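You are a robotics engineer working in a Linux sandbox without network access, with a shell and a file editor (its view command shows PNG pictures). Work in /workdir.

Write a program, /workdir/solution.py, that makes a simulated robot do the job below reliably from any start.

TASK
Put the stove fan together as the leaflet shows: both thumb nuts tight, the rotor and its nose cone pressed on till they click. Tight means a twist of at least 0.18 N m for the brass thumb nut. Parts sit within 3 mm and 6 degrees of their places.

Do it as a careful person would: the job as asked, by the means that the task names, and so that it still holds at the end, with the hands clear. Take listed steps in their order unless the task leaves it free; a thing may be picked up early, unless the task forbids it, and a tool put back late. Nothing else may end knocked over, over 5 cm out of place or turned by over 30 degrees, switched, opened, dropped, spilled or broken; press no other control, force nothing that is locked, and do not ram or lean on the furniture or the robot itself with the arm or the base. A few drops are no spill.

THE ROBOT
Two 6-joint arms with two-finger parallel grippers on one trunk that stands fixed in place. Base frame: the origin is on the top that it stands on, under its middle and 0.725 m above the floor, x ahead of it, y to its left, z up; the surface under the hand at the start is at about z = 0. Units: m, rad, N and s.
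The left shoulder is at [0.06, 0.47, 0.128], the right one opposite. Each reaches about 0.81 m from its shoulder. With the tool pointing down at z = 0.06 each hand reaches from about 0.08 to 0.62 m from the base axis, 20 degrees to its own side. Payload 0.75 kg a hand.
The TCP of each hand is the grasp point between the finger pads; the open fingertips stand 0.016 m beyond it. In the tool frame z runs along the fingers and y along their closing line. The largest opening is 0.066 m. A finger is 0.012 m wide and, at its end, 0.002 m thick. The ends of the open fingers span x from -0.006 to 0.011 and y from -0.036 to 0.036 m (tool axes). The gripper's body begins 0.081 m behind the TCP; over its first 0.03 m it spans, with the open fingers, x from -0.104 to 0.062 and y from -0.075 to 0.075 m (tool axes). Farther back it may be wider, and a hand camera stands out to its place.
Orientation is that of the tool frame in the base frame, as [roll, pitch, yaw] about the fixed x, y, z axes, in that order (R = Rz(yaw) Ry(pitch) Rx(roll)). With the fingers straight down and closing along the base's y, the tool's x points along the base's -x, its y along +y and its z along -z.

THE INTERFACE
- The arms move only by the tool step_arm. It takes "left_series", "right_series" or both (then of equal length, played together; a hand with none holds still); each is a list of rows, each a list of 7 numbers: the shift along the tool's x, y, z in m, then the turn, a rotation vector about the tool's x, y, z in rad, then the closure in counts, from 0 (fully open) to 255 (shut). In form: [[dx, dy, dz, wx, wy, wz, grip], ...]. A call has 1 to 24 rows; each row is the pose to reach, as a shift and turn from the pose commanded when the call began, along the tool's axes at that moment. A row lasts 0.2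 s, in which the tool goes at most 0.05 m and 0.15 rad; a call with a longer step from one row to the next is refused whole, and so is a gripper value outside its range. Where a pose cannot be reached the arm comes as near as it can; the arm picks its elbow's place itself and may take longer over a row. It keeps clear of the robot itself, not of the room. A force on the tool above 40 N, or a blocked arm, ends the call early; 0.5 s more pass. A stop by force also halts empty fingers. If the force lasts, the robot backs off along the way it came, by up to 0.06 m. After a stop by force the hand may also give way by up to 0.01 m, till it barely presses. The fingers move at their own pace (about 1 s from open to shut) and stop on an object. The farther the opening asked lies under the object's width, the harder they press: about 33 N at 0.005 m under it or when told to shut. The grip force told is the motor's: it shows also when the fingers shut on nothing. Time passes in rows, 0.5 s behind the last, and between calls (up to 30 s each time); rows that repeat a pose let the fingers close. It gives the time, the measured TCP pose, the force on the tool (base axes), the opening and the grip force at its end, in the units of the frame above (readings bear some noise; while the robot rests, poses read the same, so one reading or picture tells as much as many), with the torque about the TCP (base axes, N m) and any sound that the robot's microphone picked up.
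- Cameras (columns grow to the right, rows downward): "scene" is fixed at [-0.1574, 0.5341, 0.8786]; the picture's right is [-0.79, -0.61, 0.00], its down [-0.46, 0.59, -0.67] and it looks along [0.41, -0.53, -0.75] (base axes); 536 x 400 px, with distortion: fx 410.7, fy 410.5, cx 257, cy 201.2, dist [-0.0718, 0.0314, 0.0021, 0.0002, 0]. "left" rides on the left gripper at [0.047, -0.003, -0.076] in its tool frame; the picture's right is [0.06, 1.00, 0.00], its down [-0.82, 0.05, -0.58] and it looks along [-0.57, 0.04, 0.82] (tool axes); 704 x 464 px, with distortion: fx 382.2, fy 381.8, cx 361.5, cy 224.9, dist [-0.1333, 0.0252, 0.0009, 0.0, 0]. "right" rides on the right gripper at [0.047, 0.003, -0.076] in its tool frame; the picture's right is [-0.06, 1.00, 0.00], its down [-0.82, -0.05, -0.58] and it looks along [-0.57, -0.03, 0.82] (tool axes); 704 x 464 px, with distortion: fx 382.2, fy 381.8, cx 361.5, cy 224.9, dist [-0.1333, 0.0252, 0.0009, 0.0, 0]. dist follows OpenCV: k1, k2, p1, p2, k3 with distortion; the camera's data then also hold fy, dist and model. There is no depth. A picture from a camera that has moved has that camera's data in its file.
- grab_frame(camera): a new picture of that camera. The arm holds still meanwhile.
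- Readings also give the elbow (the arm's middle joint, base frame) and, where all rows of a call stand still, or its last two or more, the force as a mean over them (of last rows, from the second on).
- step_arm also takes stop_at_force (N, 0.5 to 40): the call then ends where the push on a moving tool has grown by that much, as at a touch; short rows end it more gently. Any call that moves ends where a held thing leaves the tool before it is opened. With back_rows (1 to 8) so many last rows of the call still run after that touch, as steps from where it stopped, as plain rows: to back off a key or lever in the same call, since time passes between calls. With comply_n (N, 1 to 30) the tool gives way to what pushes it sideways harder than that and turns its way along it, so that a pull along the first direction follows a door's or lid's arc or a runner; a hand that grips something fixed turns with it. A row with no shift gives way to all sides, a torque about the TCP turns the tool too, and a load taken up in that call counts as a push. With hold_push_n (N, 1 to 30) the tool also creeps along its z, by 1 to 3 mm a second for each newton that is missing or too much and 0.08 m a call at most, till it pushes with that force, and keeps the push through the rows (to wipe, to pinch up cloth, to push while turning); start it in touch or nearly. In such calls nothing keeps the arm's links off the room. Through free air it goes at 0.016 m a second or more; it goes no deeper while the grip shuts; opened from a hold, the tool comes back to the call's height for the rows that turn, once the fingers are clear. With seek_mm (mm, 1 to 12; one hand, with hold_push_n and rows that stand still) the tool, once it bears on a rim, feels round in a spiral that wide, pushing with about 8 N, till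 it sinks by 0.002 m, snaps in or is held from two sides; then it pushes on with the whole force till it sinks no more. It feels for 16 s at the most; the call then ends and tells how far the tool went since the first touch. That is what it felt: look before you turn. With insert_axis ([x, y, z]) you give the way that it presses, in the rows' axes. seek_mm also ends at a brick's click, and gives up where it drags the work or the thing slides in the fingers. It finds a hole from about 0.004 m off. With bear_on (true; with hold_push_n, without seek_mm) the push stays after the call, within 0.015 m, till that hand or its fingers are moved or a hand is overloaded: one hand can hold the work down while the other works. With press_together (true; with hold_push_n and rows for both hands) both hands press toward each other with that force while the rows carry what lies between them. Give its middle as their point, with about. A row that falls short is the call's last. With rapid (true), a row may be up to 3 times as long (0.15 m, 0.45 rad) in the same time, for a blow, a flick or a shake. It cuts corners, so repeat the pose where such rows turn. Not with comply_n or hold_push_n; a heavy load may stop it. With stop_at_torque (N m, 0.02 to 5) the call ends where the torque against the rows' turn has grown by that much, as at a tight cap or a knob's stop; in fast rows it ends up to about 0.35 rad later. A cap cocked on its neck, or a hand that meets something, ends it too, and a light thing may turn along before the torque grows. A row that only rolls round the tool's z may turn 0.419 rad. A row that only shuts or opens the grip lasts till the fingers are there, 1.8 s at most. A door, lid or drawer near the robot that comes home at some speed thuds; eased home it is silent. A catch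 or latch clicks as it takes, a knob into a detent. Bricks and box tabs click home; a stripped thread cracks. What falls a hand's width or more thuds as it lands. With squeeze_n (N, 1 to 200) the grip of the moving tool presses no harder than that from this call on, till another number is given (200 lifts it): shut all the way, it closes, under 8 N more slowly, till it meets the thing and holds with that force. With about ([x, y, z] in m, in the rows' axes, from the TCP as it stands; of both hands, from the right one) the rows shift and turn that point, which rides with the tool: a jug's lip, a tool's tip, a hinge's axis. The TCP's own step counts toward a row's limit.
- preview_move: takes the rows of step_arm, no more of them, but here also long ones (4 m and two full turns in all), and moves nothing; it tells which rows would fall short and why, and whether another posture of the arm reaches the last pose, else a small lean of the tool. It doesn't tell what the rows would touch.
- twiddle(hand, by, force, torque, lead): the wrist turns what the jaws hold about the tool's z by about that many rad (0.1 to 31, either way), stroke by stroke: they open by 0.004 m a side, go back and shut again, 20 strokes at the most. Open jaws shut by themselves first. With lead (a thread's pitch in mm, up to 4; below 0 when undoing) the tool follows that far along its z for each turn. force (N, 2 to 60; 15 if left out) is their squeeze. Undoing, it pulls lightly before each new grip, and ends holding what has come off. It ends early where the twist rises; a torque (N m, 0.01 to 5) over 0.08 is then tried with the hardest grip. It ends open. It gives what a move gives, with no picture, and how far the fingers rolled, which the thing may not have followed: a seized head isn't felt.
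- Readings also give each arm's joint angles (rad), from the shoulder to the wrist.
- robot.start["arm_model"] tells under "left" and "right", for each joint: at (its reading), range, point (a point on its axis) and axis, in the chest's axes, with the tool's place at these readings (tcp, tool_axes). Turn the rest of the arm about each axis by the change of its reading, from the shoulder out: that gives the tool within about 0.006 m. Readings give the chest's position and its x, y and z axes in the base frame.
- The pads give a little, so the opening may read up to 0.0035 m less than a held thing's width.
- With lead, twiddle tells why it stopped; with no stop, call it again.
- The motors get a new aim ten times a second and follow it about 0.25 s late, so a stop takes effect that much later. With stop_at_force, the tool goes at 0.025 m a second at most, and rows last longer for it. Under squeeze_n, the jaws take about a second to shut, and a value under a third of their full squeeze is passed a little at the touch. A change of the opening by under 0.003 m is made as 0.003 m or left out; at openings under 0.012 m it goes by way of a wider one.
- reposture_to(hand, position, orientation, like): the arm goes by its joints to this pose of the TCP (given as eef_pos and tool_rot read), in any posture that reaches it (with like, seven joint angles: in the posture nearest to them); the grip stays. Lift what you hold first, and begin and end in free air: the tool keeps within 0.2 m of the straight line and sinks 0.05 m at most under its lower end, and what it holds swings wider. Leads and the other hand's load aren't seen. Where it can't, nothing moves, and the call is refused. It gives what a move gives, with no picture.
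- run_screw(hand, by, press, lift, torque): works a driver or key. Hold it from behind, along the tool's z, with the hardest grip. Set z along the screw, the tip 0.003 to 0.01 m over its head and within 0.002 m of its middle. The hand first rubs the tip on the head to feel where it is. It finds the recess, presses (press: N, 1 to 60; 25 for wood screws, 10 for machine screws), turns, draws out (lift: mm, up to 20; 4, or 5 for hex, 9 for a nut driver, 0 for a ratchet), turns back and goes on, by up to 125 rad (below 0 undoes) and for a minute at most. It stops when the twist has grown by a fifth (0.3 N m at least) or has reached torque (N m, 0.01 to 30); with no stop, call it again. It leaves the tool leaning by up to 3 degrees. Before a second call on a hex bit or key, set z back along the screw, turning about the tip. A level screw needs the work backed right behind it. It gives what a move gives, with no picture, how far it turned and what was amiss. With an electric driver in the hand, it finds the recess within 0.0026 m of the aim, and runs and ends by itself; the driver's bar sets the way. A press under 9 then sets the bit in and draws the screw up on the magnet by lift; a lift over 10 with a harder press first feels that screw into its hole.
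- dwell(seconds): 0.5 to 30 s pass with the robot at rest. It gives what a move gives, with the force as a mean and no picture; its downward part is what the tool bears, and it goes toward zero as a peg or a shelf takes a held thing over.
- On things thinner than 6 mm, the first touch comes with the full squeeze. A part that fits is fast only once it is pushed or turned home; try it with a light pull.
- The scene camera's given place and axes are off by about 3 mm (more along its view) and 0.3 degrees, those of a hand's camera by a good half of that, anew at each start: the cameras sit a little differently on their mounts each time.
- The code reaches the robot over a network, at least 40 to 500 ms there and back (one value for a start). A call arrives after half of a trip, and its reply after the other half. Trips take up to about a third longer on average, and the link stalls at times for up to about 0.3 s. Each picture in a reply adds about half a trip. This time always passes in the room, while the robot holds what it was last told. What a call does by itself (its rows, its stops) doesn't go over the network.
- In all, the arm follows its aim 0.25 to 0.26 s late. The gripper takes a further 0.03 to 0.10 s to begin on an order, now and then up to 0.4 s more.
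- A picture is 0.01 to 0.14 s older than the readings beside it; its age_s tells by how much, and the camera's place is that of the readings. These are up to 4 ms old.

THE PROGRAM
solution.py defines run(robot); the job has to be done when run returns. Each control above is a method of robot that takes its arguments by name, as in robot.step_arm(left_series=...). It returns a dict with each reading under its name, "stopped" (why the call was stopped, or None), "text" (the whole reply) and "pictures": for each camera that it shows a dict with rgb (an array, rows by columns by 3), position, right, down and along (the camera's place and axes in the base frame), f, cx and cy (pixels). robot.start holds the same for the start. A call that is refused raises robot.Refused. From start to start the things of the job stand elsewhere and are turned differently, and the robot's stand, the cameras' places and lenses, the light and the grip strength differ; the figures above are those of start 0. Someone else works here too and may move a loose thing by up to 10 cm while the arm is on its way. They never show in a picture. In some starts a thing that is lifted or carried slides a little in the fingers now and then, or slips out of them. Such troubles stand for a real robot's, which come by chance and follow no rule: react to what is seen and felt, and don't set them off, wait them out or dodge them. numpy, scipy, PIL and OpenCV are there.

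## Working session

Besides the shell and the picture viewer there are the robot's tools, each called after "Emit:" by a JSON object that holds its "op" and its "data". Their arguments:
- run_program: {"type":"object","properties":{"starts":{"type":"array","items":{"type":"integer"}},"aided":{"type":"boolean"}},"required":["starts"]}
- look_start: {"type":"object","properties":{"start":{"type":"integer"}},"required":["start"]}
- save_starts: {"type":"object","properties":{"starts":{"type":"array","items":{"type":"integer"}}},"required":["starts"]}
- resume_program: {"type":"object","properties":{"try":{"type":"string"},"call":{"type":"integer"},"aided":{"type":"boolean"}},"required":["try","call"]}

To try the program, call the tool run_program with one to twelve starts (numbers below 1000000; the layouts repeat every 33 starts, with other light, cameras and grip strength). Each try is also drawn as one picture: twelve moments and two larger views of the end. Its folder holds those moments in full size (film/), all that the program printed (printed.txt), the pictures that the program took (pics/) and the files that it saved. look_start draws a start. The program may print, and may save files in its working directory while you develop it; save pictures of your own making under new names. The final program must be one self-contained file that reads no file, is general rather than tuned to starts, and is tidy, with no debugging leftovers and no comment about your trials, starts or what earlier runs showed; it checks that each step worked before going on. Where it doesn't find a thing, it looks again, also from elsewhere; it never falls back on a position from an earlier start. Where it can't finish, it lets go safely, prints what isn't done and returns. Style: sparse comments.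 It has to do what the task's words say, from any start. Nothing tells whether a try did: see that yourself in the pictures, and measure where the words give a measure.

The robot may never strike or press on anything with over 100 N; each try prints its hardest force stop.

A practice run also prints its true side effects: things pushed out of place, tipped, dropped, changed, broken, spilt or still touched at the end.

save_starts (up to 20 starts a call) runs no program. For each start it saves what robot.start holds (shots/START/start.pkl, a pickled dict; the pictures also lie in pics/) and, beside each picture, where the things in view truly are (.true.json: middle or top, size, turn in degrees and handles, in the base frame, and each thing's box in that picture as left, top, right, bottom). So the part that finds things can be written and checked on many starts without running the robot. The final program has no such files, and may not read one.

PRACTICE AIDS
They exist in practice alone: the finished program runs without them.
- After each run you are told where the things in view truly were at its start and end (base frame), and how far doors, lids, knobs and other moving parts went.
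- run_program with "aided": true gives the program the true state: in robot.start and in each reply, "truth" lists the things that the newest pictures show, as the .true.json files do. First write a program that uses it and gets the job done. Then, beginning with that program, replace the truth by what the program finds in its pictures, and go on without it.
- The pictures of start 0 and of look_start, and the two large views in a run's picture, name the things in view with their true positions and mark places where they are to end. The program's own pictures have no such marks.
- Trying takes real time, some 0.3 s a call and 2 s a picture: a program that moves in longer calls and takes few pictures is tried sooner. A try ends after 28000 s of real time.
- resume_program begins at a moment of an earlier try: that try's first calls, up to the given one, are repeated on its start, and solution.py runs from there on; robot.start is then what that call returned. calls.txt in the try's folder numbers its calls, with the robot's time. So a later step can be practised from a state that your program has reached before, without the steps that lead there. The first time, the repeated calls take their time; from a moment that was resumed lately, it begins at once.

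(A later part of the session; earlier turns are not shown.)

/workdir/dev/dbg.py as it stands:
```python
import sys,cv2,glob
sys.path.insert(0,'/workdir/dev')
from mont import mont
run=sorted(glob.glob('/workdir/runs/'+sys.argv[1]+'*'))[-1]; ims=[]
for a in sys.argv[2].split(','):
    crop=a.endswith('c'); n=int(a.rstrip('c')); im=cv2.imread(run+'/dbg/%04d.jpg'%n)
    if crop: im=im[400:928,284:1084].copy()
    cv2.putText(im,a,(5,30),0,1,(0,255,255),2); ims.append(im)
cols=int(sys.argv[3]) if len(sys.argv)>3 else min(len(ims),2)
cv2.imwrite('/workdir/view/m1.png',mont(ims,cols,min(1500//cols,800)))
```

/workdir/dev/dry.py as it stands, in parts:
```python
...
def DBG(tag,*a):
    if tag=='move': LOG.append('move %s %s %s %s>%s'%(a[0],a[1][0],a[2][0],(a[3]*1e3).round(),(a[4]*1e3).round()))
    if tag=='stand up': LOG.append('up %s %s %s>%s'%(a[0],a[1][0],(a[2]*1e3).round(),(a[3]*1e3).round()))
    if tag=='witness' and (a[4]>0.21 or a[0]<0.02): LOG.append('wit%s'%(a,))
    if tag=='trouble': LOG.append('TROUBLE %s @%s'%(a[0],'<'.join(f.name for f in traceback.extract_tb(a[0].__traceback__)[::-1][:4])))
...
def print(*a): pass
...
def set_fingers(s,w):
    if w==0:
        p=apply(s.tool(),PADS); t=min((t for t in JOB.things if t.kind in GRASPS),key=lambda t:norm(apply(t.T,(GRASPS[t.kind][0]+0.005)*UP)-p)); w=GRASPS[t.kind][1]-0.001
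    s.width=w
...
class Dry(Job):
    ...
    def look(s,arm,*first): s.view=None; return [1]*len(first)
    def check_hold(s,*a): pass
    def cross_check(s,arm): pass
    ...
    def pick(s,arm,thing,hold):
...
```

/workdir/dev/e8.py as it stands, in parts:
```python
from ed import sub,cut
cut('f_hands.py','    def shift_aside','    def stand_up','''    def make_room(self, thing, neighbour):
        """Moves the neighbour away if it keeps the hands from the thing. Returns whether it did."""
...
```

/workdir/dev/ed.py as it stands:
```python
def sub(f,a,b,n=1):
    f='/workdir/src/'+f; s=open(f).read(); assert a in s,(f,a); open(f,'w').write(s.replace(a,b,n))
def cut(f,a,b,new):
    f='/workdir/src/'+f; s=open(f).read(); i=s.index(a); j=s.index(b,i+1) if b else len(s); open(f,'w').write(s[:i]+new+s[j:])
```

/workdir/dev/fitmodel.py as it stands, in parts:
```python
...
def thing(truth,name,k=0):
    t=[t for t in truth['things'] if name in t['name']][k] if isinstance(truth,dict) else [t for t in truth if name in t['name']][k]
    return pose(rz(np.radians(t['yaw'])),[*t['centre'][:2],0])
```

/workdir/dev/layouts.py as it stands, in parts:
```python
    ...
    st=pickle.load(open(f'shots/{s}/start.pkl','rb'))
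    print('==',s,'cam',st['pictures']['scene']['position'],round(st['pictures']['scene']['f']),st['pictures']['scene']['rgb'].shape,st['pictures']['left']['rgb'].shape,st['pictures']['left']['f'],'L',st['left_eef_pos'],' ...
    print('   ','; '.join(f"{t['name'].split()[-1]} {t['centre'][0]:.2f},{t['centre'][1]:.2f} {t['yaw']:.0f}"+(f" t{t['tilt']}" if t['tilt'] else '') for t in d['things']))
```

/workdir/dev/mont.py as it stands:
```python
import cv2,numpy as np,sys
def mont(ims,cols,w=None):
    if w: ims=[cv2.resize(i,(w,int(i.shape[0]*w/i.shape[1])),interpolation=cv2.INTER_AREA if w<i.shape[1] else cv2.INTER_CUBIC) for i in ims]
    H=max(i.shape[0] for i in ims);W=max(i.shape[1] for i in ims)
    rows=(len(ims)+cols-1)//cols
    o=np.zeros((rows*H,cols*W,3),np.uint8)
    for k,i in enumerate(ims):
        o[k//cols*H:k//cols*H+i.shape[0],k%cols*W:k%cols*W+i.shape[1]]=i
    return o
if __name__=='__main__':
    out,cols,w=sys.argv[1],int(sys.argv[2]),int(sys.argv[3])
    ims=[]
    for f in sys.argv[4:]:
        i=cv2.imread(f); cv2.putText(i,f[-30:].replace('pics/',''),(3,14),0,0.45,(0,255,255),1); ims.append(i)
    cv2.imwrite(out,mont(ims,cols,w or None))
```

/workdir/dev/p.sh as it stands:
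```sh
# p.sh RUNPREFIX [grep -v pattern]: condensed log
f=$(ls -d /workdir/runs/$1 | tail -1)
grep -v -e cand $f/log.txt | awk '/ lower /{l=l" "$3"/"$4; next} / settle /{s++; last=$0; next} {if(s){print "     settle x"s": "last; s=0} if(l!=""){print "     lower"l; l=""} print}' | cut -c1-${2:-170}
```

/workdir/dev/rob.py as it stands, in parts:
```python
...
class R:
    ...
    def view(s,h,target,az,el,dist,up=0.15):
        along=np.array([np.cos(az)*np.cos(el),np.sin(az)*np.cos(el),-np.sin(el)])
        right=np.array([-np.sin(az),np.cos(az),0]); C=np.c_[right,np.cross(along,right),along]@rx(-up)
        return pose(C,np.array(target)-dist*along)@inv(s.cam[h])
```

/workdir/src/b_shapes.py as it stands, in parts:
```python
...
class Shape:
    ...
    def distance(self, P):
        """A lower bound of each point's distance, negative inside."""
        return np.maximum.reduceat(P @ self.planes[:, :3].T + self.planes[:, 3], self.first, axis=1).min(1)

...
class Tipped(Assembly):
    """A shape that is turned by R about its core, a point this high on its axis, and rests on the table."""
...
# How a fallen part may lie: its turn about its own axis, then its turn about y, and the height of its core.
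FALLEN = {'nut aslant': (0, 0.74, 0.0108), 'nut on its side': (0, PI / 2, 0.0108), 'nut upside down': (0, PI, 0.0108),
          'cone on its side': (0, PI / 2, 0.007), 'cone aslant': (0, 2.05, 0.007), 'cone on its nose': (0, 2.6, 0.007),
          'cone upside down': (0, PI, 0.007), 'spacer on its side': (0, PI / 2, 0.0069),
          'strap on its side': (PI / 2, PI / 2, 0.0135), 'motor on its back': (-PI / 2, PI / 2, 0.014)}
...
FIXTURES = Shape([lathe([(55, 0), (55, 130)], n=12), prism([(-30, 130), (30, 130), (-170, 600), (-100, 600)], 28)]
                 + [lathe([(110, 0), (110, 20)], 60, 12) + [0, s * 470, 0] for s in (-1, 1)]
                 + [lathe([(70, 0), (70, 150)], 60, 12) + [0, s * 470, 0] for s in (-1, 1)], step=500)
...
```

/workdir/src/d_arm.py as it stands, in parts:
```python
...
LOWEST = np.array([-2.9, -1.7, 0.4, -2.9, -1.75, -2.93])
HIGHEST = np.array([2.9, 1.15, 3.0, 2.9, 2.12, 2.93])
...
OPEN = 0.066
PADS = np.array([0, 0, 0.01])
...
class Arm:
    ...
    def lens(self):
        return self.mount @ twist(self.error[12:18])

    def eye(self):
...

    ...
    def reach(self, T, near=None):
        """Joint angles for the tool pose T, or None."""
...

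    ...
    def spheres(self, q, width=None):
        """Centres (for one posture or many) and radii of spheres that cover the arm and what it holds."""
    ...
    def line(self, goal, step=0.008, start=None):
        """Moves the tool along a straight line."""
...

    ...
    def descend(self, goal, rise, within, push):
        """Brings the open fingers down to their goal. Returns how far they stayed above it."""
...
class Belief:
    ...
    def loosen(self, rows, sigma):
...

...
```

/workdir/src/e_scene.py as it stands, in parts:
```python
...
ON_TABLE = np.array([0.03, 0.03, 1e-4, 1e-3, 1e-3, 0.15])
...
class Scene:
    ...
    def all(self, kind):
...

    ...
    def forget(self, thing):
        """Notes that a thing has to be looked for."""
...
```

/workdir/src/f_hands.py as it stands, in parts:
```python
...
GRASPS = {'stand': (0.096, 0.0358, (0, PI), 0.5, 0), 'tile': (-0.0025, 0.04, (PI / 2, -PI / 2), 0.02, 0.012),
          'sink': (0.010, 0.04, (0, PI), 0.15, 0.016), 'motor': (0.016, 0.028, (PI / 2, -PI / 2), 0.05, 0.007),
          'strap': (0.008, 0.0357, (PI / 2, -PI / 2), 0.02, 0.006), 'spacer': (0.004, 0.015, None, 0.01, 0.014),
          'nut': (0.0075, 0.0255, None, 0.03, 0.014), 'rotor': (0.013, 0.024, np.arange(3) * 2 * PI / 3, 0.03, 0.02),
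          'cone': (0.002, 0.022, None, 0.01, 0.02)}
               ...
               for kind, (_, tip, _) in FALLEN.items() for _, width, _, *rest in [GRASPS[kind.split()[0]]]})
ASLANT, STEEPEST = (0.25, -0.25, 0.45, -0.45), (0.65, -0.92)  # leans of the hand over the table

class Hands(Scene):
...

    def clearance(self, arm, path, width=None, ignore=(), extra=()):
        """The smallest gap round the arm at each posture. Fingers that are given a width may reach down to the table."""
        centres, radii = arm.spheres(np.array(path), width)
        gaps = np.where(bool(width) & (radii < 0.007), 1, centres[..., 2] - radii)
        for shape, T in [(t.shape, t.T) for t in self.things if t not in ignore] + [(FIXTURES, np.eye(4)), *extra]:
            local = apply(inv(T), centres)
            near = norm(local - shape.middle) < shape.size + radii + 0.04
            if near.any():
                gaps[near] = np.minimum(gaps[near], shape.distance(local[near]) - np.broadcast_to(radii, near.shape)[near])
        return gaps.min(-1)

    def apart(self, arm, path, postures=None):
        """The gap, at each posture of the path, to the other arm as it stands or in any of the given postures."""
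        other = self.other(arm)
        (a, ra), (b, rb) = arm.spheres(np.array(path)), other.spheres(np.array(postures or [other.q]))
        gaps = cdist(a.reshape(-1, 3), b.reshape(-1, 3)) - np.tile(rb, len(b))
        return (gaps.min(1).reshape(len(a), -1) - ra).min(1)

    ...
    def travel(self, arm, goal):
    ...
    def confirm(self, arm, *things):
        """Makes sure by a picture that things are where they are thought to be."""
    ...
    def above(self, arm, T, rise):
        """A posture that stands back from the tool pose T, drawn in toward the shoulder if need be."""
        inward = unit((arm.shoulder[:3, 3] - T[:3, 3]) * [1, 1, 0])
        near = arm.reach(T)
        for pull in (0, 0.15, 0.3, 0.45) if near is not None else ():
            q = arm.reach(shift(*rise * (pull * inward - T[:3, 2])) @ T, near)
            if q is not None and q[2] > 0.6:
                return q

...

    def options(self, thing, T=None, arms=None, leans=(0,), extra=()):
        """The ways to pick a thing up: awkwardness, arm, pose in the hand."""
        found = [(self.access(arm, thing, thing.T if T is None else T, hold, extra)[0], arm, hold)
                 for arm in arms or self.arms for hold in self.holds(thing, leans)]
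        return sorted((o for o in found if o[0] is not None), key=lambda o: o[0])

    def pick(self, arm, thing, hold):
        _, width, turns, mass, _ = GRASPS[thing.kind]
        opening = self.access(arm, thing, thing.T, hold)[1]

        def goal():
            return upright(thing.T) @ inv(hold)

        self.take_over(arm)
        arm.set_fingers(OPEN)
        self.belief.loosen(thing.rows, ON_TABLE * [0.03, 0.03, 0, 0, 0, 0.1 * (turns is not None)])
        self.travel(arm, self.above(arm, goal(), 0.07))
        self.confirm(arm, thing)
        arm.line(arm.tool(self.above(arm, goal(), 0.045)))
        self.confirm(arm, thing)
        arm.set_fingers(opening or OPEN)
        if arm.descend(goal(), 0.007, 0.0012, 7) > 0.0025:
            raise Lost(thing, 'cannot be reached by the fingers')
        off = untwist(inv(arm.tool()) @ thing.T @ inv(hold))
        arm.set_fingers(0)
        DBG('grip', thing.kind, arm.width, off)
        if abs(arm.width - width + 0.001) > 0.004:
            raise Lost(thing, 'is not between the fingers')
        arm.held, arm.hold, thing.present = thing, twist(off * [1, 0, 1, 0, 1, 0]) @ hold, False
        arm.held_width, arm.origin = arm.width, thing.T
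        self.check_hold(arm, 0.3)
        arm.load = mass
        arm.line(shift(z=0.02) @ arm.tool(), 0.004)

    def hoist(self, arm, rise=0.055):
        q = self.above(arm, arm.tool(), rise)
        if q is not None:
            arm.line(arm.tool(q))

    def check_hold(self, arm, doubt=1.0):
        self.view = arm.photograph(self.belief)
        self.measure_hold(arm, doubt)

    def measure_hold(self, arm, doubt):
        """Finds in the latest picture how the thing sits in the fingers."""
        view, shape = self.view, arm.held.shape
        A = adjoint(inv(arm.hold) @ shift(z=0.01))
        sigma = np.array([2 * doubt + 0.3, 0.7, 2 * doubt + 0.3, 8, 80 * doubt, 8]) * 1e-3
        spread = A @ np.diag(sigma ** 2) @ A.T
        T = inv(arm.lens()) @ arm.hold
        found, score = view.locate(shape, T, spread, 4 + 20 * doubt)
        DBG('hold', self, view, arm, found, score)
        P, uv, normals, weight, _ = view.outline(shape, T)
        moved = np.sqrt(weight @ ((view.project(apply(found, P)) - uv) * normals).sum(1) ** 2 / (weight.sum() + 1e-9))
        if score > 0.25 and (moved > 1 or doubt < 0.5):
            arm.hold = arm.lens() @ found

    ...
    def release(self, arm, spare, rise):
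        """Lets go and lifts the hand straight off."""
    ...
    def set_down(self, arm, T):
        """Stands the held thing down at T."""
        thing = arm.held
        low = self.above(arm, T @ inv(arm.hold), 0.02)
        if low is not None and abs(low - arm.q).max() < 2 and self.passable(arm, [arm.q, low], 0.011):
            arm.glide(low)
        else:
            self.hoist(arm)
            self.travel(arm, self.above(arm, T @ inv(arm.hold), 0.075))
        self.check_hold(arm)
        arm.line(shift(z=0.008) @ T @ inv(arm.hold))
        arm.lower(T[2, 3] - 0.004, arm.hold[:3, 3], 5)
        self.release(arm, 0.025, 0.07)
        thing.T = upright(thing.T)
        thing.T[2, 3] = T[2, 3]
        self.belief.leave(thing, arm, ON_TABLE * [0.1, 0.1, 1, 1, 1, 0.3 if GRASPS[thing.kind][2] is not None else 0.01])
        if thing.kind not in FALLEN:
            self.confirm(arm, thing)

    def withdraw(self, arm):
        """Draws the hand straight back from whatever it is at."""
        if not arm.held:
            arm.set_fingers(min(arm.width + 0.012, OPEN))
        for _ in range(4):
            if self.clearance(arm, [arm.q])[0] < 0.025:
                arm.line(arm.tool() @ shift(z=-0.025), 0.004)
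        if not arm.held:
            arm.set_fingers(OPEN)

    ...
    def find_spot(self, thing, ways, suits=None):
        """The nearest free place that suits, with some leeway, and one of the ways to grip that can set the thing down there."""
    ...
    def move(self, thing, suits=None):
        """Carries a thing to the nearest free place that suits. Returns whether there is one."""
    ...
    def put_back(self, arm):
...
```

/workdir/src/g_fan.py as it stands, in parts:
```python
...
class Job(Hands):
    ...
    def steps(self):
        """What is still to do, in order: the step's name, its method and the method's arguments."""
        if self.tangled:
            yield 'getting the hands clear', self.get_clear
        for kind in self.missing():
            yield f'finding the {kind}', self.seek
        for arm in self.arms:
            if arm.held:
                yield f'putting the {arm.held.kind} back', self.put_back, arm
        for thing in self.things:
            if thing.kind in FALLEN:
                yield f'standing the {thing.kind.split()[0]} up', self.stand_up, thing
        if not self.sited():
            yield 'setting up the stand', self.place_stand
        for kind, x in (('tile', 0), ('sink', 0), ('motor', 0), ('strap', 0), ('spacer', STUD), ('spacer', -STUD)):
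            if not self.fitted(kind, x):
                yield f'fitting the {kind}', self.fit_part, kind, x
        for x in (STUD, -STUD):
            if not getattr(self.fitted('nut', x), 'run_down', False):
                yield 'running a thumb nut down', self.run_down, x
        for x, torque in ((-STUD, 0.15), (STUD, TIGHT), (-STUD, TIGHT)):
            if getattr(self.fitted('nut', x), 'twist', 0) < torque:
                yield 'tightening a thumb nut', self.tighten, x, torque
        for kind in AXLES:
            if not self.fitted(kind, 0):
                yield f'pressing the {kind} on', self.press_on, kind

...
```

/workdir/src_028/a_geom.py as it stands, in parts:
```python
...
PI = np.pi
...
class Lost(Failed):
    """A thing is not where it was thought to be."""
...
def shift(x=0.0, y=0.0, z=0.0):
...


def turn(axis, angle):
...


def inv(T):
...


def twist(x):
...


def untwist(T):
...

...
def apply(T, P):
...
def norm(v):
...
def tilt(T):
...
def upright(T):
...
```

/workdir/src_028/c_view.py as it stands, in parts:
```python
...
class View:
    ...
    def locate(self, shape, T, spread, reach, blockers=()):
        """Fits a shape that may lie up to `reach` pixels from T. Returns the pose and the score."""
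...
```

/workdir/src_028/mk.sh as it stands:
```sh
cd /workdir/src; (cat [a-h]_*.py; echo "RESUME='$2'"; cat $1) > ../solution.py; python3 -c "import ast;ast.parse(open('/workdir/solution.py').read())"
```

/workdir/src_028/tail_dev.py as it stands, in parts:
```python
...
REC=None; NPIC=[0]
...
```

```bash
cd /workdir/runs; grep -h "grip nut" 02[5-8]*/log.txt | cut -c1-80; grep -B12 "grip nut 23.2" 028_start11/log.txt | cut -c1-140; for r in 025_start3 026_start5; do grep -B3 -A1 "left the tool" $r/log.txt | cut -c1-120; done; cd ../dev; python3 dbg.py 028_start11 602c,594c 2 || ls ../runs/028_start11/dbg | grep -e 059 -e 060
```

```text
 429 grip nut 24.8 [ 0.4  0.2  0.2  1.2 -2.2 -5.7]
 632 grip nut 24.8 [-1.4  0.7 -0.5 -0.3  2.3  1.2]
 750 grip nut 0.0 [-0.9  0.2 -0.4  0.5  5.6  4.2]
 386 grip nut 24.8 [-1.3 -0.9  0.1 -7.6  8.1  1.6]
 435 grip nut 23.0 [-0.7 -0.6 -0.8 -2.9  4.3  3.3]
 535 grip nut 24.8 [-0.   0.4  0.4 -2.4  0.6  1.4]
 352 grip nut 24.6 [-1.1 -0.2 -0.5 -0.9  2.1  1.5]
 442 grip nut 24.8 [ 0.   1.   0.9  4.1 -1.2 -2.9]
 405 grip nut 23.1 [-0.6 -0.8 -0.9  2.8 -0.8  2.3]
 510 grip nut 24.5 [-0.9  0.1  0.7  0.1  4.2  2.2]
 431 grip nut 23.0 [ 1.1 -0.3  0.2  0.7  4.6  3.6]
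 536 grip nut 23.2 [ 0.2 -0.3  0.4  2.7  2.7 -1.1]
 499 grip nut 24.6 [ 0.2 -0.1 -0.6 -0.8  1.3  3.8]
 623 grip nut 23.5 [-1.4 -1.4 -1.2  3.1 -1.5 -3.5]
 495 grip nut 23.0 [ 0.5  1.1  0.2 -3.4  0.2  2.5]
 599 grip nut 24.8 [ 0.5  0.1  0.9 -2.2 -0.3  0.8]
 629 grip nut 23.1 [-0.9 -0.5 -0.5  1.2 -1.5 -3.9]
 660 grip nut 23.1 [ 0.  -1.5 -1.3  4.8  0.6  1. ]
 687 grip nut 23.0 [ 0.   0.5  0.6 -4.6 -3.5 -1.1]
 567 grip nut 23.2 [ 1.5  0.4 -0.7 -2.1  4.9  2.6]
 698 grip nut 23.2 [ 1.1  1.7  0.4 -7.2  5.8  2.2]
 453 grip nut 23.2 [ 0.4  0.4 -0.7 -0.3 -0.2  0.8]
 565 grip nut 23.2 [-0.1  1.  -0.3 -4.1  0.3  1.1]
 601 grip nut 23.2 [-0.3 -0.1 -0.5  4.5 -2.4 -2.3]
 657 grip nut 24.8 [ 0.8 -0.6  0.3 -0.8  2.5 -1.5]
 686 grip nut 23.5 [-0.5  0.6 -0.9  2.6 -5.7 -4.7]
 573 grip nut 24.1 [ 1.3  0.3  0.   1.2  3.9 -0.4]
 684 grip nut 23.2 [ 0.8 -0.1  0.1 -0.   1.2  3.3]
 432 grip nut 24.6 [ 1.2 -0.6 -0.4  2.2  4.4  6.7]
 429 seated spacer [ 1.3 -0.1  0.1 -0.5  5.4 -1.2]
435 look left stand 0.67 spacer 0.83 sink 0.67 motor 0.87 strap 0.67 nut 0.85 spacer 0.53
436 look right stand 0.76 spacer 0.81 sink 0.79 motor 0.67 strap 0.83 nut 0.84 nut 0.95 spacer 0.73
 436 result spacer [  0.5   0.7  -0.1 -20.4 -13.6  -0.1]
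===== running a thumb nut down call 436
440 look right stand 0.70 sink 0.71 motor 0.67 strap 0.77 nut 0.84 nut 0.95 spacer 0.74
442 look right stand 0.78 sink 0.88 motor 0.84 strap 0.77 nut 0.88 nut 0.96 spacer 0.76
447 look right stand 0.85 nut 0.89 rotor 0.73 nut 0.93
449 look right stand 0.81 nut 0.90 nut 0.94
   451 settle [ 0.4 -0.4  0.  -2.1 -0.2  0.6] [ -0.9 -22.1  -1.   -1.6   2.1  -0.5] 7.5
   451 lower 7.5 0.0
   452 lower -0.7 -2.7
 453 grip nut 23.2 [ 0.4  0.4 -0.7 -0.3 -0.2  0.8]
--
   543 settle [-0.   0.5  0.   2.3 -2.2  5.3] [  0.9 -16.1   1.   -1.3  -3.3  -4.4] 7.6
   543 lower 7.6 0.0
   544 lower -1.0 -0.7
 544 regrip [ 0.2 -0.1  1.  -1.1  0.9 -4.9] 2.1 [194.4  -7.3] -26.9
 547 stroke 5157.0 False [-140.   10.   40.] 23.2
551 look left stand 0.71 sink 0.67 motor 0.86 strap 0.69 nut 0.83 nut 0.88 spacer 0.70 spacer 0.67
===== running a thumb nut down call 552
559 look left nut 0.86
561 look left nut 0.88
   563 settle [ 0.6 -0.6  0.  -0.9 -0.6  2.4] [  0.4 -15.4  -2.9   0.    0.2  -2. ] 7.5
   563 lower 7.6 0.0
   564 lower -0.3 0.3
 565 grip nut 23.2 [-0.1  1.  -0.3 -4.1  0.3  1.1]
--
580 look left nut 0.89
584 look right stand 0.70 sink 0.78 motor 0.57 strap 0.66 spacer 0.71
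586 look right stand 0.76 sink 0.77 motor 0.65 strap 0.80 spacer 0.81
591 look right nut 0.90
593 look right nut 0.91
   595 settle [ 1.5  0.4  0.   1.2 -0.4  0.1] [-1.9 -4.7 -8.5  0.3  2.9 -2.1] 5.2
   596 settle [-1.5 -2.7  0.  -7.3 11.  -1.2] [-2.3 -4.6  5.3  5.2  9.7 -2.1] 1.0
   597 settle [-1.3 -1.3  0.  -3.7 11.1 -1.1] [-2.  -6.2 -1.3  7.3  9.8 -2.1] 3.8
   598 settle [-0.6 -0.6  0.   2.6  4.7 -2.6] [-1.7 -6.2  7.7  5.4 -3.2 -0.1] 1.2
   599 settle [-0.8  0.2  0.   3.8  6.  -2.5] [ -1.3 -15.    2.4   7.2  -1.   -0.1] 7.7
   599 lower 7.7 0.0
   600 lower -0.5 -1.1
 601 grip nut 23.2 [-0.3 -0.1 -0.5  4.5 -2.4 -2.3]
 727 wring 1206.0 193.2 240.0 7.8 17.6
 728 wring 1340.0 149.9 200.0 17.1 17.5
 729 wring 1490.0 152.4 130.0 10.8 16.7
   [730] stopped in row 4 (right hand): the held thing left the tool; the commanded pose is now the measured one
Trouble while tightening a thumb nut: the right arm was stopped: stopped in row 4 (right hand): the held thing left the 
   at finish:600 < roll:641 < tighten:1585 < work:1752 Failed
 341 grip spacer 13.0 [ 0.3 -0.3 -0.3  3.5 -0.5  3. ]
342 hold spacer 0.84 [ -0.5   0.7  -0.1  -0.  -20.8   0.2] w 13.0
   [346] heard: thud
   [346] stopped (left hand): the held thing left the tool; the commanded pose is now the measured one
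Trouble while fitting the spacer: the spacer slipped out of the fingers
0591.jpg
0591.pkl
0593.jpg
0593.pkl
0602.jpg
0602.pkl[ WARN:0@0.014] global loadsave.cpp:275 findDecoder imread_('/workdir/runs/028_start11/dbg/0594.jpg'): can't open/read file: check file path/integrity
Traceback (most recent call last):
  File "/workdir/dev/dbg.py", line 7, in <module>
    if crop: im=im[400:928,284:1084].copy()
                ~~^^^^^^^^^^^^^^^^^^
TypeError: 'NoneType' object is not subscriptable
```

```bash
cd /workdir/dev; python3 dbg.py 028_start11 602c,566c 2; grep -h "hold nut" ../runs/028*/log.txt | awk '{printf $4" "}'
```

```text
0.86 0.86 0.82 0.89 0.85 0.92 0.94 0.89 0.94 0.90 0.93 0.90 0.91 0.89 0.82 0.87 0.84 0.90 0.92 0.80 0.75 0.83 0.93 0.88 0.87 0.91 0.94 0.91 0.27 0.79 0.87 0.54 0.84 0.84 0.79 0.92 0.90 0.84 0.91 0.93 0.85 0.84 0.86 0.92 0.91 0.89 0.90 
```

View /workdir/view/m1.png

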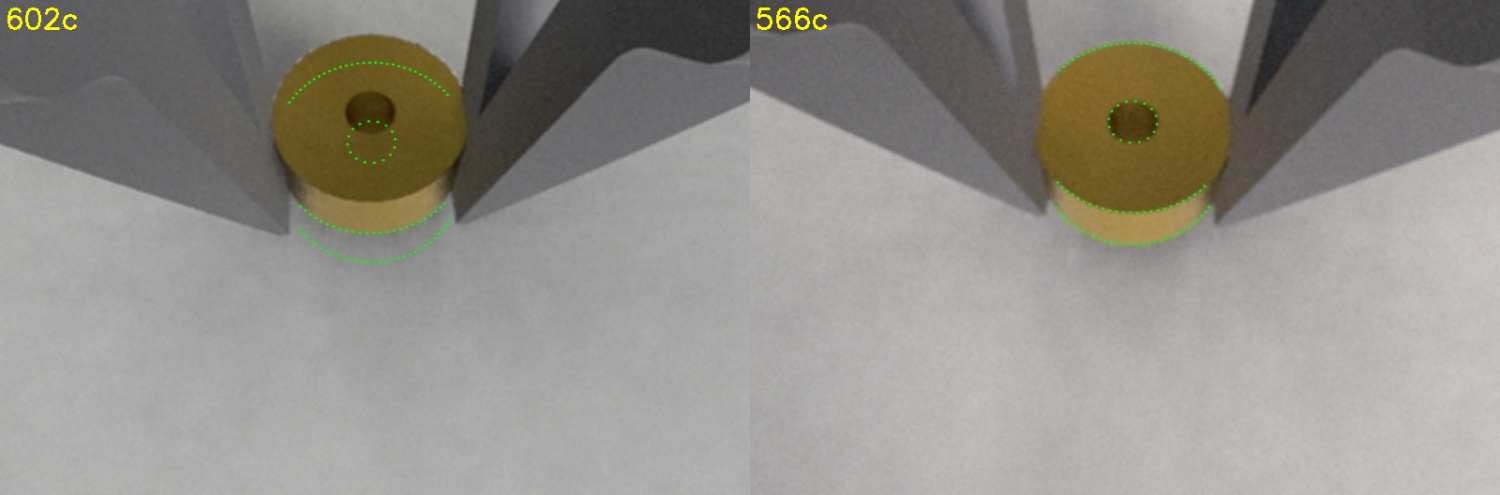

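```bash
cd /workdir/dev; cat > e9.py <<'E'
from ed import sub,cut
cut('f_hands.py','    def clearance','    def apart','''    def clearance(self, arm, path, width=None, touched=(), extra=()):
        """The smallest gap round the arm at each posture. Where things are to be touched, the fingers may reach them and the table."""
        centres, radii = arm.spheres(np.array(path), width)
        gaps = np.where(radii < 0.007 * bool(touched), 1, centres[..., 2] - radii)
        solids = [(t.shape, t.T, 0.02 * (t in touched)) for t in self.things] + [(*s, 0) for s in [(FIXTURES, np.eye(4)), *extra]]
        for shape, T, least in solids:
            local = apply(inv(T), centres)
            near = (norm(local - shape.middle) < shape.size + radii + 0.04) & (radii >= least)
            if near.any():
                gaps[near] = np.minimum(gaps[near], shape.distance(local[near]) - np.broadcast_to(radii, near.shape)[near])
        return gaps.min(-1)

''')
cut('f_hands.py','''        near = arm.reach(T)
        for pull''','    def options','''        best = near = arm.reach(T)
        for pull in (0.45, 0.3, 0.15, 0) if near is not None else ():
            q = arm.reach(shift(*rise * (pull * inward - T[:3, 2])) @ T, near)
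            if best is near or (q is not None and q[2] > 0.6):
                best = q
        return best

    def access(self, arm, thing, T, hold, extra=()):
        """How awkward it is to grip the thing at T this way (None: impossible), and the opening for it."""
        tool, on_fan = upright(T) @ inv(hold), T[2, 3] > 0.1
        low = arm.reach(tool)
        if low is None or arm.reach(shift(z=0.03) @ tool) is None:
            return None, 0
        high = self.above(arm, tool, 0.07)
        if high is None or not all(((q > LOWEST + LEEWAY) & (q < HIGHEST - LEEWAY)).all() for q in (low, high)):
            return None, 0
        own = [thing] + (self.fan if on_fan else self.all('rest') * (thing.kind == 'tile'))
        for spare in GRASPS[thing.kind][4:] if on_fan else (0.03, 0.016):
            opening = min(GRASPS[thing.kind][1] + spare, OPEN)
            gap = self.clearance(arm, np.linspace(low, high, 5), opening, own, extra).min()
            if gap > 0.008:
                return 0.1 * abs(low[5]) + 0.5 / low[2] + 0.02 / min(gap, 0.04) + 4 * (PI - tilt(tool)), opening
        return None, 0

''')
sub('f_hands.py',"ASLANT, STEEPEST =","LEEWAY = np.array([0.08, 0.08, 0.16, 1.1, 0.08, 0.08])  # kept from the joints' limits in plans\nASLANT, STEEPEST =")
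sub('f_hands.py',"T @ inv(arm.hold), 0.075))","T @ inv(arm.hold), 0.07))")
cut('f_hands.py','''        self.travel(arm, self.above(arm, goal(), 0.07))
        self.confirm''','    def check_hold','''        self.travel(arm, self.above(arm, goal(), 0.07))
        self.confirm(arm, thing)
        for allowed in (0.003, 0.003, 0.005):
            arm.line(arm.tool(self.above(arm, goal(), 0.045)))
            self.confirm(arm, thing)
            arm.set_fingers(opening)
            if arm.descend(goal(), 0.007, 0.0012, 7) > 0.0025:
                raise Lost(thing, 'cannot be reached by the fingers')
            off = untwist(inv(arm.tool()) @ thing.T @ inv(hold))
            arm.set_fingers(0)
            DBG('grip', thing.kind, arm.width, off)
            if abs(arm.width - width + 0.001) > 0.004:
                raise Lost(thing, 'is not between the fingers')
            arm.held, arm.hold, thing.present = thing, twist(off * [1, 0, 1, 0, 1, 0]) @ hold, False
            arm.held_width, arm.origin = arm.width, thing.T
            self.check_hold(arm, 0.3)
            if abs(apply(arm.hold @ inv(hold), PADS)[0]) < allowed:
                arm.load = mass
                return arm.line(shift(z=0.02) @ arm.tool(), 0.004)
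            self.release(arm, opening - width, 0.045)
            thing.T = shift(z=arm.origin[2, 3] - thing.T[2, 3]) @ upright(thing.T)
            self.belief.loosen(thing.rows, 2 * doubt)
        raise Lost(thing, 'does not sit well in the fingers')

    def hoist(self, arm, rise=0.055):
        arm.line(arm.tool(self.above(arm, arm.tool(), rise)))

''')
sub('f_hands.py',"opening = self.access(arm, thing, thing.T, hold)[1]\n","opening = self.access(arm, thing, thing.T, hold)[1] or OPEN\n        doubt = ON_TABLE * [0.03, 0.03, 0, 0, 0, 0.1 * (turns is not None)]\n")
sub('f_hands.py',"self.belief.loosen(thing.rows, ON_TABLE * [0.03, 0.03, 0, 0, 0, 0.1 * (turns is not None)])","self.belief.loosen(thing.rows, doubt)")
cut('f_hands.py',"        sigma = np.array([2 * doubt","        DBG('hold'",'''        T, found, score = inv(arm.lens()) @ arm.hold, None, -1
        for slid in doubt, 1.5:
            sigma = np.array([2 * slid + 0.3, 0.7, 2 * slid + 0.3, 8, 80 * slid, 8]) * 1e-3
            if score < 0.5:
                fit = view.locate(shape, T, A @ np.diag(sigma ** 2) @ A.T, 4 + 20 * slid)
                found, score = fit if fit[1] > score + 0.15 else (found, score)
''')
sub('f_hands.py',"                arm.line(arm.tool() @ shift(z=-0.025), 0.004)\n","                self.hoist(arm, 0.025)\n")
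E
python3 e9.py; cat > ../src/tail_lay.py <<'E'
def lay(job,thing,facing_turns=None):
    """dev: tips an upright part (or one on its side) by 90 degrees more."""
    name=thing.kind.split()[0]
    if thing.kind==name:
        side=next(k for k in FALLEN if k.startswith(name) and FALLEN[k][1]==PI/2); core=FALLEN[side][2]
        GRASPS['x']=keep=GRASPS[name]; GRASPS[name]=(core-0.005-(0.004 if name=='strap' else 0),)+keep[1:]
    else: core=thing.shape.core
    found=[]
    for first,last in (STEEPEST,STEEPEST[::-1]):
        for cost,arm,hold in job.options(thing,leans=[first])[:4]:
            shape=Tipped(thing.shape,(inv(hold)@turn(1,last-first)@hold)[:3,:3],core)
            if shape.axis[2]<thing.shape.axis[2]-0.5 and (name!='motor' or shape.tipping[2,1]<-0.9): found.append((cost,arm,hold@inv(shape.tipping),shape))
    if thing.kind==name: GRASPS[name]=keep
    T,(_,arm,hold,shape)=job.find_spot(thing,found)
    job.pick(arm,thing,hold@shape.tipping)
    thing.shape,arm.hold,arm.origin=shape,arm.hold@inv(shape.tipping),T
    if thing.kind==name: thing.kind=side
    job.put_back(arm)
_steps=Job.steps
def steps(job):
    if not hasattr(job,'plan'): job.plan=list(PLANS[int(abs(REC.start['left_eef_pos'][0])*1e4+0.5)%len(PLANS)]); print('PLAN',job.plan)
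    for s in _steps(job):
        if s[0].startswith(('standing','setting up')) and job.plan and not (job.plan[0]=='up' and s[0].startswith('standing')):
            p=job.plan.pop(0)
            if p=='forget': yield 'f%d'%len(job.plan),lambda:[job.forget(t) for t in job.things if t.kind in FALLEN]
            elif p=='up': yield 'u%d'%len(job.plan),lambda:0
            elif p=='tile': yield 'tile down',lambda:(job.move(job.all('tile')[0]),job.forget(job.all('tile')[0]))
            else: yield 'lay %s %d'%(p,len(job.plan)),lambda:lay(job,max(job.all(p),key=lambda t:len(job.options(t,leans=STEEPEST))))
        elif s[0]=='fitting the sink': return
        else: yield s
Job.steps=steps
PLANS=[['nut','nut on its side','spacer','cone','strap','motor','tile','forget','up']]
E
cd ../src; cat tail_dev.py tail_lay.py > /tmp/tail.py; sh mk.sh /tmp/tail.py; cd ../dev; export OMP_NUM_THREADS=1 OPENBLAS_NUM_THREADS=1;  Q=1 timeout 550 python3 dry.py plain 0 33 > /tmp/d1.txt 2>&1 &  Q=1 timeout 550 python3 dry.py drop 40,54,57,63,72,73,98 > /tmp/d2.txt 2>&1; wait; cat /tmp/d1.txt; echo; cat /tmp/d2.txt
```

```text
40 FAIL standing the spacer up 10s DROPPED spacer on its side [295   0]; TROUBLE no way to move the spacer on its side @shift_aside<stand_up<work
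54 FAIL fitting the sink 15s move nut r 0 [217 -11]>[ 310 -120]; DROPPED sink [165  78]; TROUBLE no way to move the sink @shift_aside<bring<fit_part<work
63 FAIL fitting the sink 19s move spacer l 0 [178  74]>[160 120]; move spacer l 0 [240  22]>[220 120]; move nut r 0 [292 -18]>[340 -90]; DROPPED sink [116  81]; TROUBLE no way to move the sink @shift_aside<bring<fit_part<work
73 FAIL standing the nut up 17s move nut l 0 [366  76]>[ 100 -120]; DROPPED nut aslant [ 41 -87]; TROUBLE no way to move the nut aslant @shift_aside<stand_up<work
98 FAIL standing the strap up 13s DROPPED strap on its side [179  86]; TROUBLE no way to move the strap on its side @shift_aside<stand_up<work
```

Emit:
{"op": "run_program", "data": {"starts": [2,9]}}

```text
start 2: the program ran to its end; ended at 2080 s after 1155 calls; force stops 2, the hardest at 47 N; side effects: none; picture: runs/029_start2/film.png
truly, at the start (base frame, m): stove fan stand middle [0.218, 0.003, 0.087], turned 73.0 degrees; thermoelectric tile middle [0.242, 0.316, 0.016], turned -81.0 degrees; finned heat sink middle [0.362, 0.047, 0.028], turned -58.0 degrees; fan motor middle [0.27, 0.175, 0.014], turned -86.0 degrees; motor strap middle [0.405, 0.255, 0.009], turned 111.0 degrees; steel spacer middle [0.144, 0.268, 0.007], turned 53.0 degrees; steel spacer middle [0.401, -0.112, 0.007], turned 60.0 degrees; brass thumb nut middle [0.445, -0.124, 0.008], turned 36.0 degrees; brass thumb nut middle [0.495, -0.17, 0.008], turned -8.0 degrees; three-vaned rotor middle [0.35, -0.274, 0.016], turned 92.0 degrees; nose cone middle [0.203, -0.384, 0.01], turned 125.0 degrees; leaflet middle [0.569, 0.184, 0.118], turned -89.0 degrees; tile rest middle [0.242, 0.316, 0.007], turned -81.0 degrees
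truly, at the end (base frame, m): stove fan stand middle [0.218, 0.003, 0.087], turned 73.0 degrees; thermoelectric tile middle [0.256, 0.427, 0.002], turned -81.0 degrees; finned heat sink middle [0.362, 0.047, 0.028], turned -58.0 degrees; fan motor middle [0.325, 0.207, 0.014], turned 128.0 degrees; motor strap middle [0.405, 0.255, 0.009], turned 111.0 degrees; steel spacer middle [0.138, 0.275, 0.007], turned 52.0 degrees; steel spacer middle [0.401, -0.112, 0.007], turned 60.0 degrees; brass thumb nut middle [0.445, -0.124, 0.008], turned 36.0 degrees; brass thumb nut middle [0.472, -0.234, 0.008], turned 83.0 degrees; three-vaned rotor middle [0.35, -0.274, 0.016], turned 92.0 degrees; nose cone middle [0.203, -0.384, 0.01], turned 125.0 degrees; fountain cover middle [0.245, -0.62, 0.013], turned -90.0 degrees; tile rest middle [0.242, 0.316, 0.007], turned -81.0 degrees
d by the fingers
Trouble while standing the spacer up: the spacer on its side cannot be reached by the fingers
Trouble while standing the spacer up: the left arm was stopped: stopped in row 3 (left hand): the force on the
Trouble while standing the spacer up: the left arm was stopped: stopped in row 5 (left hand): the force on the
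Trouble while standing the spacer up: the spacer on its side cannot be reached by the fingers
END ['standing the spacer up', 'u0'] [('rotor', False), ('cone', False)]

start 9: the program ran to its end; ended at 1632 s after 939 calls; force stops 0; side effects: none; picture: runs/029_start9/film.png
truly, at the start (base frame, m): stove fan stand middle [0.228, 0.033, 0.087], turned 167.0 degrees; thermoelectric tile middle [0.194, 0.302, 0.016], turned -62.0 degrees; finned heat sink middle [0.113, 0.168, 0.028], turned -12.0 degrees; fan motor middle [0.389, 0.182, 0.014], turned -68.0 degrees; motor strap middle [0.304, 0.324, 0.009], turned 0.0 degrees; steel spacer middle [0.349, 0.044, 0.007], turned -4.0 degrees; steel spacer middle [0.097, -0.202, 0.007], turned 56.0 degrees; brass thumb nut middle [0.457, -0.309, 0.008], turned -111.0 degrees; brass thumb nut middle [0.315, -0.109, 0.008], turned -152.0 degrees; three-vaned rotor middle [0.299, -0.247, 0.016], turned -87.0 degrees; nose cone middle [0.182, -0.194, 0.01], turned 68.0 degrees; tile rest middle [0.194, 0.302, 0.007], turned -62.0 degrees; leaflet middle [0.567, 0.18, 0.118], turned -89.0 degrees
truly, at the end (base frame, m): stove fan stand middle [0.191, -0.002, 0.087], turned 0.0 degrees; thermoelectric tile middle [0.191, -0.002, 0.111], turned -1.0 degrees; finned heat sink middle [0.113, 0.168, 0.028], turned -12.0 degrees; fan motor middle [0.365, 0.224, 0.014], turned 111.0 degrees; motor strap middle [0.309, 0.36, 0.009], turned -1.0 degrees; steel spacer middle [0.349, 0.044, 0.007], turned -4.0 degrees; steel spacer middle [0.096, -0.21, 0.007], turned 38.0 degrees; brass thumb nut middle [0.457, -0.3, 0.008], turned -114.0 degrees; brass thumb nut middle [0.315, -0.109, 0.008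], turned -152.0 degrees; three-vaned rotor middle [0.299, -0.247, 0.016], turned -87.0 degrees; nose cone middle [0.189, -0.271, 0.01], turned 94.0 degrees; fountain cover middle [0.245, -0.62, 0.013], turned -90.0 degrees; tile rest middle [0.195, 0.302, 0.007], turned -62.0 degrees; new fountain filter middle [0.06, -0.7, 0.014], turned -90.0 degrees
END [] [('rotor', False), ('cone', False)]
```

```bash
cd /workdir/dev; for r in 029_start9 029_start2; do echo "## $r"; sh p.sh $r 130 | grep -e '=====' -e examined -e heard -e Trouble -e ' grip ' -e ' move ' -e 'stand up' -e '   at' | grep -v 'hands clear' | sed 's/  */ /g' | cut -c1-120; done
```

```text
## 029_start9
===== finding the stand call 0
===== lay nut 8 call 62
 72 grip nut 23.1 [-0.7 -0.3 0.7 4.6 -0. 4.6]
 101 examined nut on its side nut on its side
===== lay nut on its side 7 call 101
 112 grip nut on its side 23.1 [-0.6 2.3 0.6 -4.5 -2.6 5.1]
 141 examined nut on its side nut upside down
===== lay spacer 6 call 141
 152 grip spacer 13.8 [-0.4 -0.5 0.2 2.1 -1.7 9.3]
 183 examined spacer on its side spacer on its side
===== lay cone 5 call 183
 193 grip cone 20.2 [ 0.4 -0.3 0.1 0.7 2.9 5.1]
 224 examined cone on its side cone aslant
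===== lay strap 4 call 224
 235 grip strap 34.5 [-0.2 0.1 -0. -1. 0.6 -5.4]
 264 examined strap on its side strap on its side
===== lay motor 3 call 264
 275 grip motor 27.0 [ 0.4 -0.6 -0.5 0.1 0.2 3.7]
 305 examined motor on its back motor on its back
===== tile down call 305
 305 move tile left (0,) [192. 301.] [280. 240.]
 315 grip tile 38.9 [ 0.1 1. 0.5 -7. 2. 2.7]
===== finding the tile call 328
===== f1 call 389
===== finding the motor call 389
 454 examined motor on its back motor on its back
 463 examined strap on its side strap on its side
 475 examined nut upside down nut upside down
 487 examined spacer spacer on its side
 499 examined cone on its side cone aslant
===== standing the motor up call 499
 499 move motor on its back left (0,) [367.8 181.2] [370. 210.]
 510 grip motor on its back 27.0 [ 0.6 -0. -0.4 4.4 -2. -3.9]
 534 examined motor on its back motor on its back
===== standing the strap up call 534
 534 stand up strap on its side left [308.8 332.7] [310. 360.]
 545 grip strap on its side 34.5 [ 0.3 -0.3 0.4 1.7 3.6 2.1]
 577 examined strap on its side strap
===== standing the nut up call 577
 577 stand up nut upside down right [ 456. -302.7] [ 460. -300.]
 588 grip nut upside down 23.1 [-0.5 -0.4 -0.2 3.4 1.5 5.2]
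 619 examined nut upside down nut on its side
===== standing the spacer up call 619
 619 stand up spacer on its side right [ 99.6 -214.7] [ 100. -210.]
 635 grip spacer on its side 13.0 [ 1.7 -0.8 0.7 6.6 10.3 4.5]
 665 examined spacer on its side spacer
===== standing the cone up call 665
 665 stand up cone aslant right [ 186.7 -246.4] [ 190. -270.]
 676 grip cone aslant 20.4 [ 0.5 1. 0. -1.9 -3.1 -6. ]
 706 examined cone aslant cone
===== standing the motor up call 706
 706 move motor on its back left (0,) [369.5 212.6] [370. 210.]
 717 grip motor on its back 27.0 [ 1.1 -0.1 0.6 -3. 6.9 -0.2]
 742 examined motor on its back motor on its back
===== standing the nut up call 742
 742 stand up nut on its side right [ 458.5 -301.3] [ 460. -300.]
 753 grip nut on its side 23.3 [ 0.3 -0.6 0.7 4.7 1.5 5.8]
 784 examined nut on its side nut
===== standing the motor up call 784
 784 stand up motor on its back left [369.2 211.6] [370. 210.]
 795 grip motor on its back 27.0 [ 0.6 -0.2 -1. 2.6 2.1 -0.9]
 828 examined motor on its back motor
===== u0 call 828
===== setting up the stand call 828
 842 grip stand 35.9 [-0.1 -0.5 -0.9 -0.1 -2.6 0.1]
===== fitting the tile call 857
 877 grip tile 38.9 [ 0.6 0.4 -0.1 1.1 2.7 -1.8]
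## 029_start2
===== finding the stand call 0
===== lay nut 8 call 62
 73 grip nut 24.5 [-0.8 0.1 -0.2 4.9 -4.4 -5.4]
 100 examined nut on its side nut on its side
===== lay nut on its side 7 call 100
 111 grip nut on its side 23.1 [-0.6 0.2 0.6 -0.7 -4.5 8.3]
 140 examined nut on its side nut upside down
===== lay spacer 6 call 140
 151 grip spacer 13.6 [ 0.1 0.3 0.2 1.1 0.7 -1.5]
 180 examined spacer on its side None
===== finding the spacer call 180
 255 examined spacer on its side spacer on its side
===== lay cone 5 call 255
Trouble while lay cone 5: the cone cannot be reached by the fingers
 at pick:1342 < lay:2192 < <lambda>:2205 < work:2075 Lost
===== finding the cone call 271
 342 examined cone cone
===== lay strap 4 call 342
Trouble while lay strap 4: cannot unpack non-iterable NoneType object
 at lay:2191 < <lambda>:2205 < work:2075 TypeError
===== lay motor 3 call 347
 358 grip motor 26.9 [-0.1 2.7 0.6 -4.6 -2.4 6.1]
 390 examined motor on its back motor on its back
===== tile down call 390
 390 move tile left (0,) [233.8 310.6] [250. 420.]
 403 grip tile 38.8 [ 0.1 0.1 0.1 -1.8 3.4 4.3]
===== finding the tile call 417
===== f1 call 478
===== finding the motor call 478
 551 examined motor on its back motor on its back
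 565 examined nut upside down nut upside down
 579 examined spacer on its side spacer on its side
===== standing the motor up call 579
 579 stand up motor on its back left [276.2 177.8] [310. 210.]
 592 grip motor on its back 27.2 [ 0.2 -1.2 -0.5 7.8 -0.9 -4.1]
 625 examined motor on its back motor
===== standing the nut up call 625
 625 stand up nut upside down right [ 455.8 -213.7] [ 460. -240.]
 637 grip nut upside down 24.8 [ 0.3 -0.1 -0.4 2.8 1.7 1. ]
 667 examined nut upside down nut on its side
===== standing the spacer up call 667
 667 move spacer on its side left (0,) [132. 313.] [130. 270.]
 678 grip spacer on its side 12.9 [ 0.7 -0.1 0. -3.2 0.4 -0.5]
 705 examined spacer on its side spacer on its side
===== standing the nut up call 705
 705 stand up nut on its side right [ 457.7 -243.6] [ 460. -240.]
 718 grip nut on its side 23.1 [ 0.5 -0.5 0.4 -2.6 0.7 2.7]
 748 examined nut on its side nut
===== standing the spacer up call 748
 748 stand up spacer on its side left [129. 274.7] [130. 240.]
Trouble while standing the spacer up: the spacer on its side cannot be reached by the fingers
 at pick:1342 < stand_up:1578 < work:2075 Lost
===== finding the spacer call 788
 860 examined spacer on its side spacer on its side
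===== standing the spacer up call 860
 860 stand up spacer on its side left [129.2 275.3] [130. 300.]
Trouble while standing the spacer up: the spacer on its side cannot be reached by the fingers
 at pick:1342 < stand_up:1578 < work:2075 Lost
===== finding the spacer call 898
 967 examined spacer on its side spacer on its side
===== standing the spacer up call 967
 967 stand up spacer on its side left [129.2 276.1] [130. 300.]
Trouble while standing the spacer up: the left arm was stopped: stopped in row 3 (left hand): the force on the tool pass
 at finish:639 < send:655 < nudge:715 < settle:743 < descend:765 < pick:1341 Failed
===== standing the spacer up call 984
 984 stand up spacer on its side left [128.8 276.2] [130. 270.]
Trouble while standing the spacer up: the left arm was stopped: stopped in row 5 (left hand): the force on the tool pass
 at finish:639 < send:655 < nudge:715 < settle:743 < descend:765 < pick:1341 Failed
===== standing the spacer up call 1001
 1001 stand up spacer on its side left [136.3 267.3] [130. 270.]
Trouble while standing the spacer up: the spacer on its side cannot be reached by the fingers
 at pick:1342 < stand_up:1578 < work:2075 Lost
===== finding the spacer call 1039
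 1109 examined spacer on its side spacer on its side
===== standing the spacer up call 1109
 1109 move spacer on its side left (0,) [138.4 268.5] [130. 270.]
 1119 grip spacer on its side 13.6 [-0. 0.5 0.2 0.5 3.2 -0.4]
 1145 examined spacer on its side spacer on its side
```

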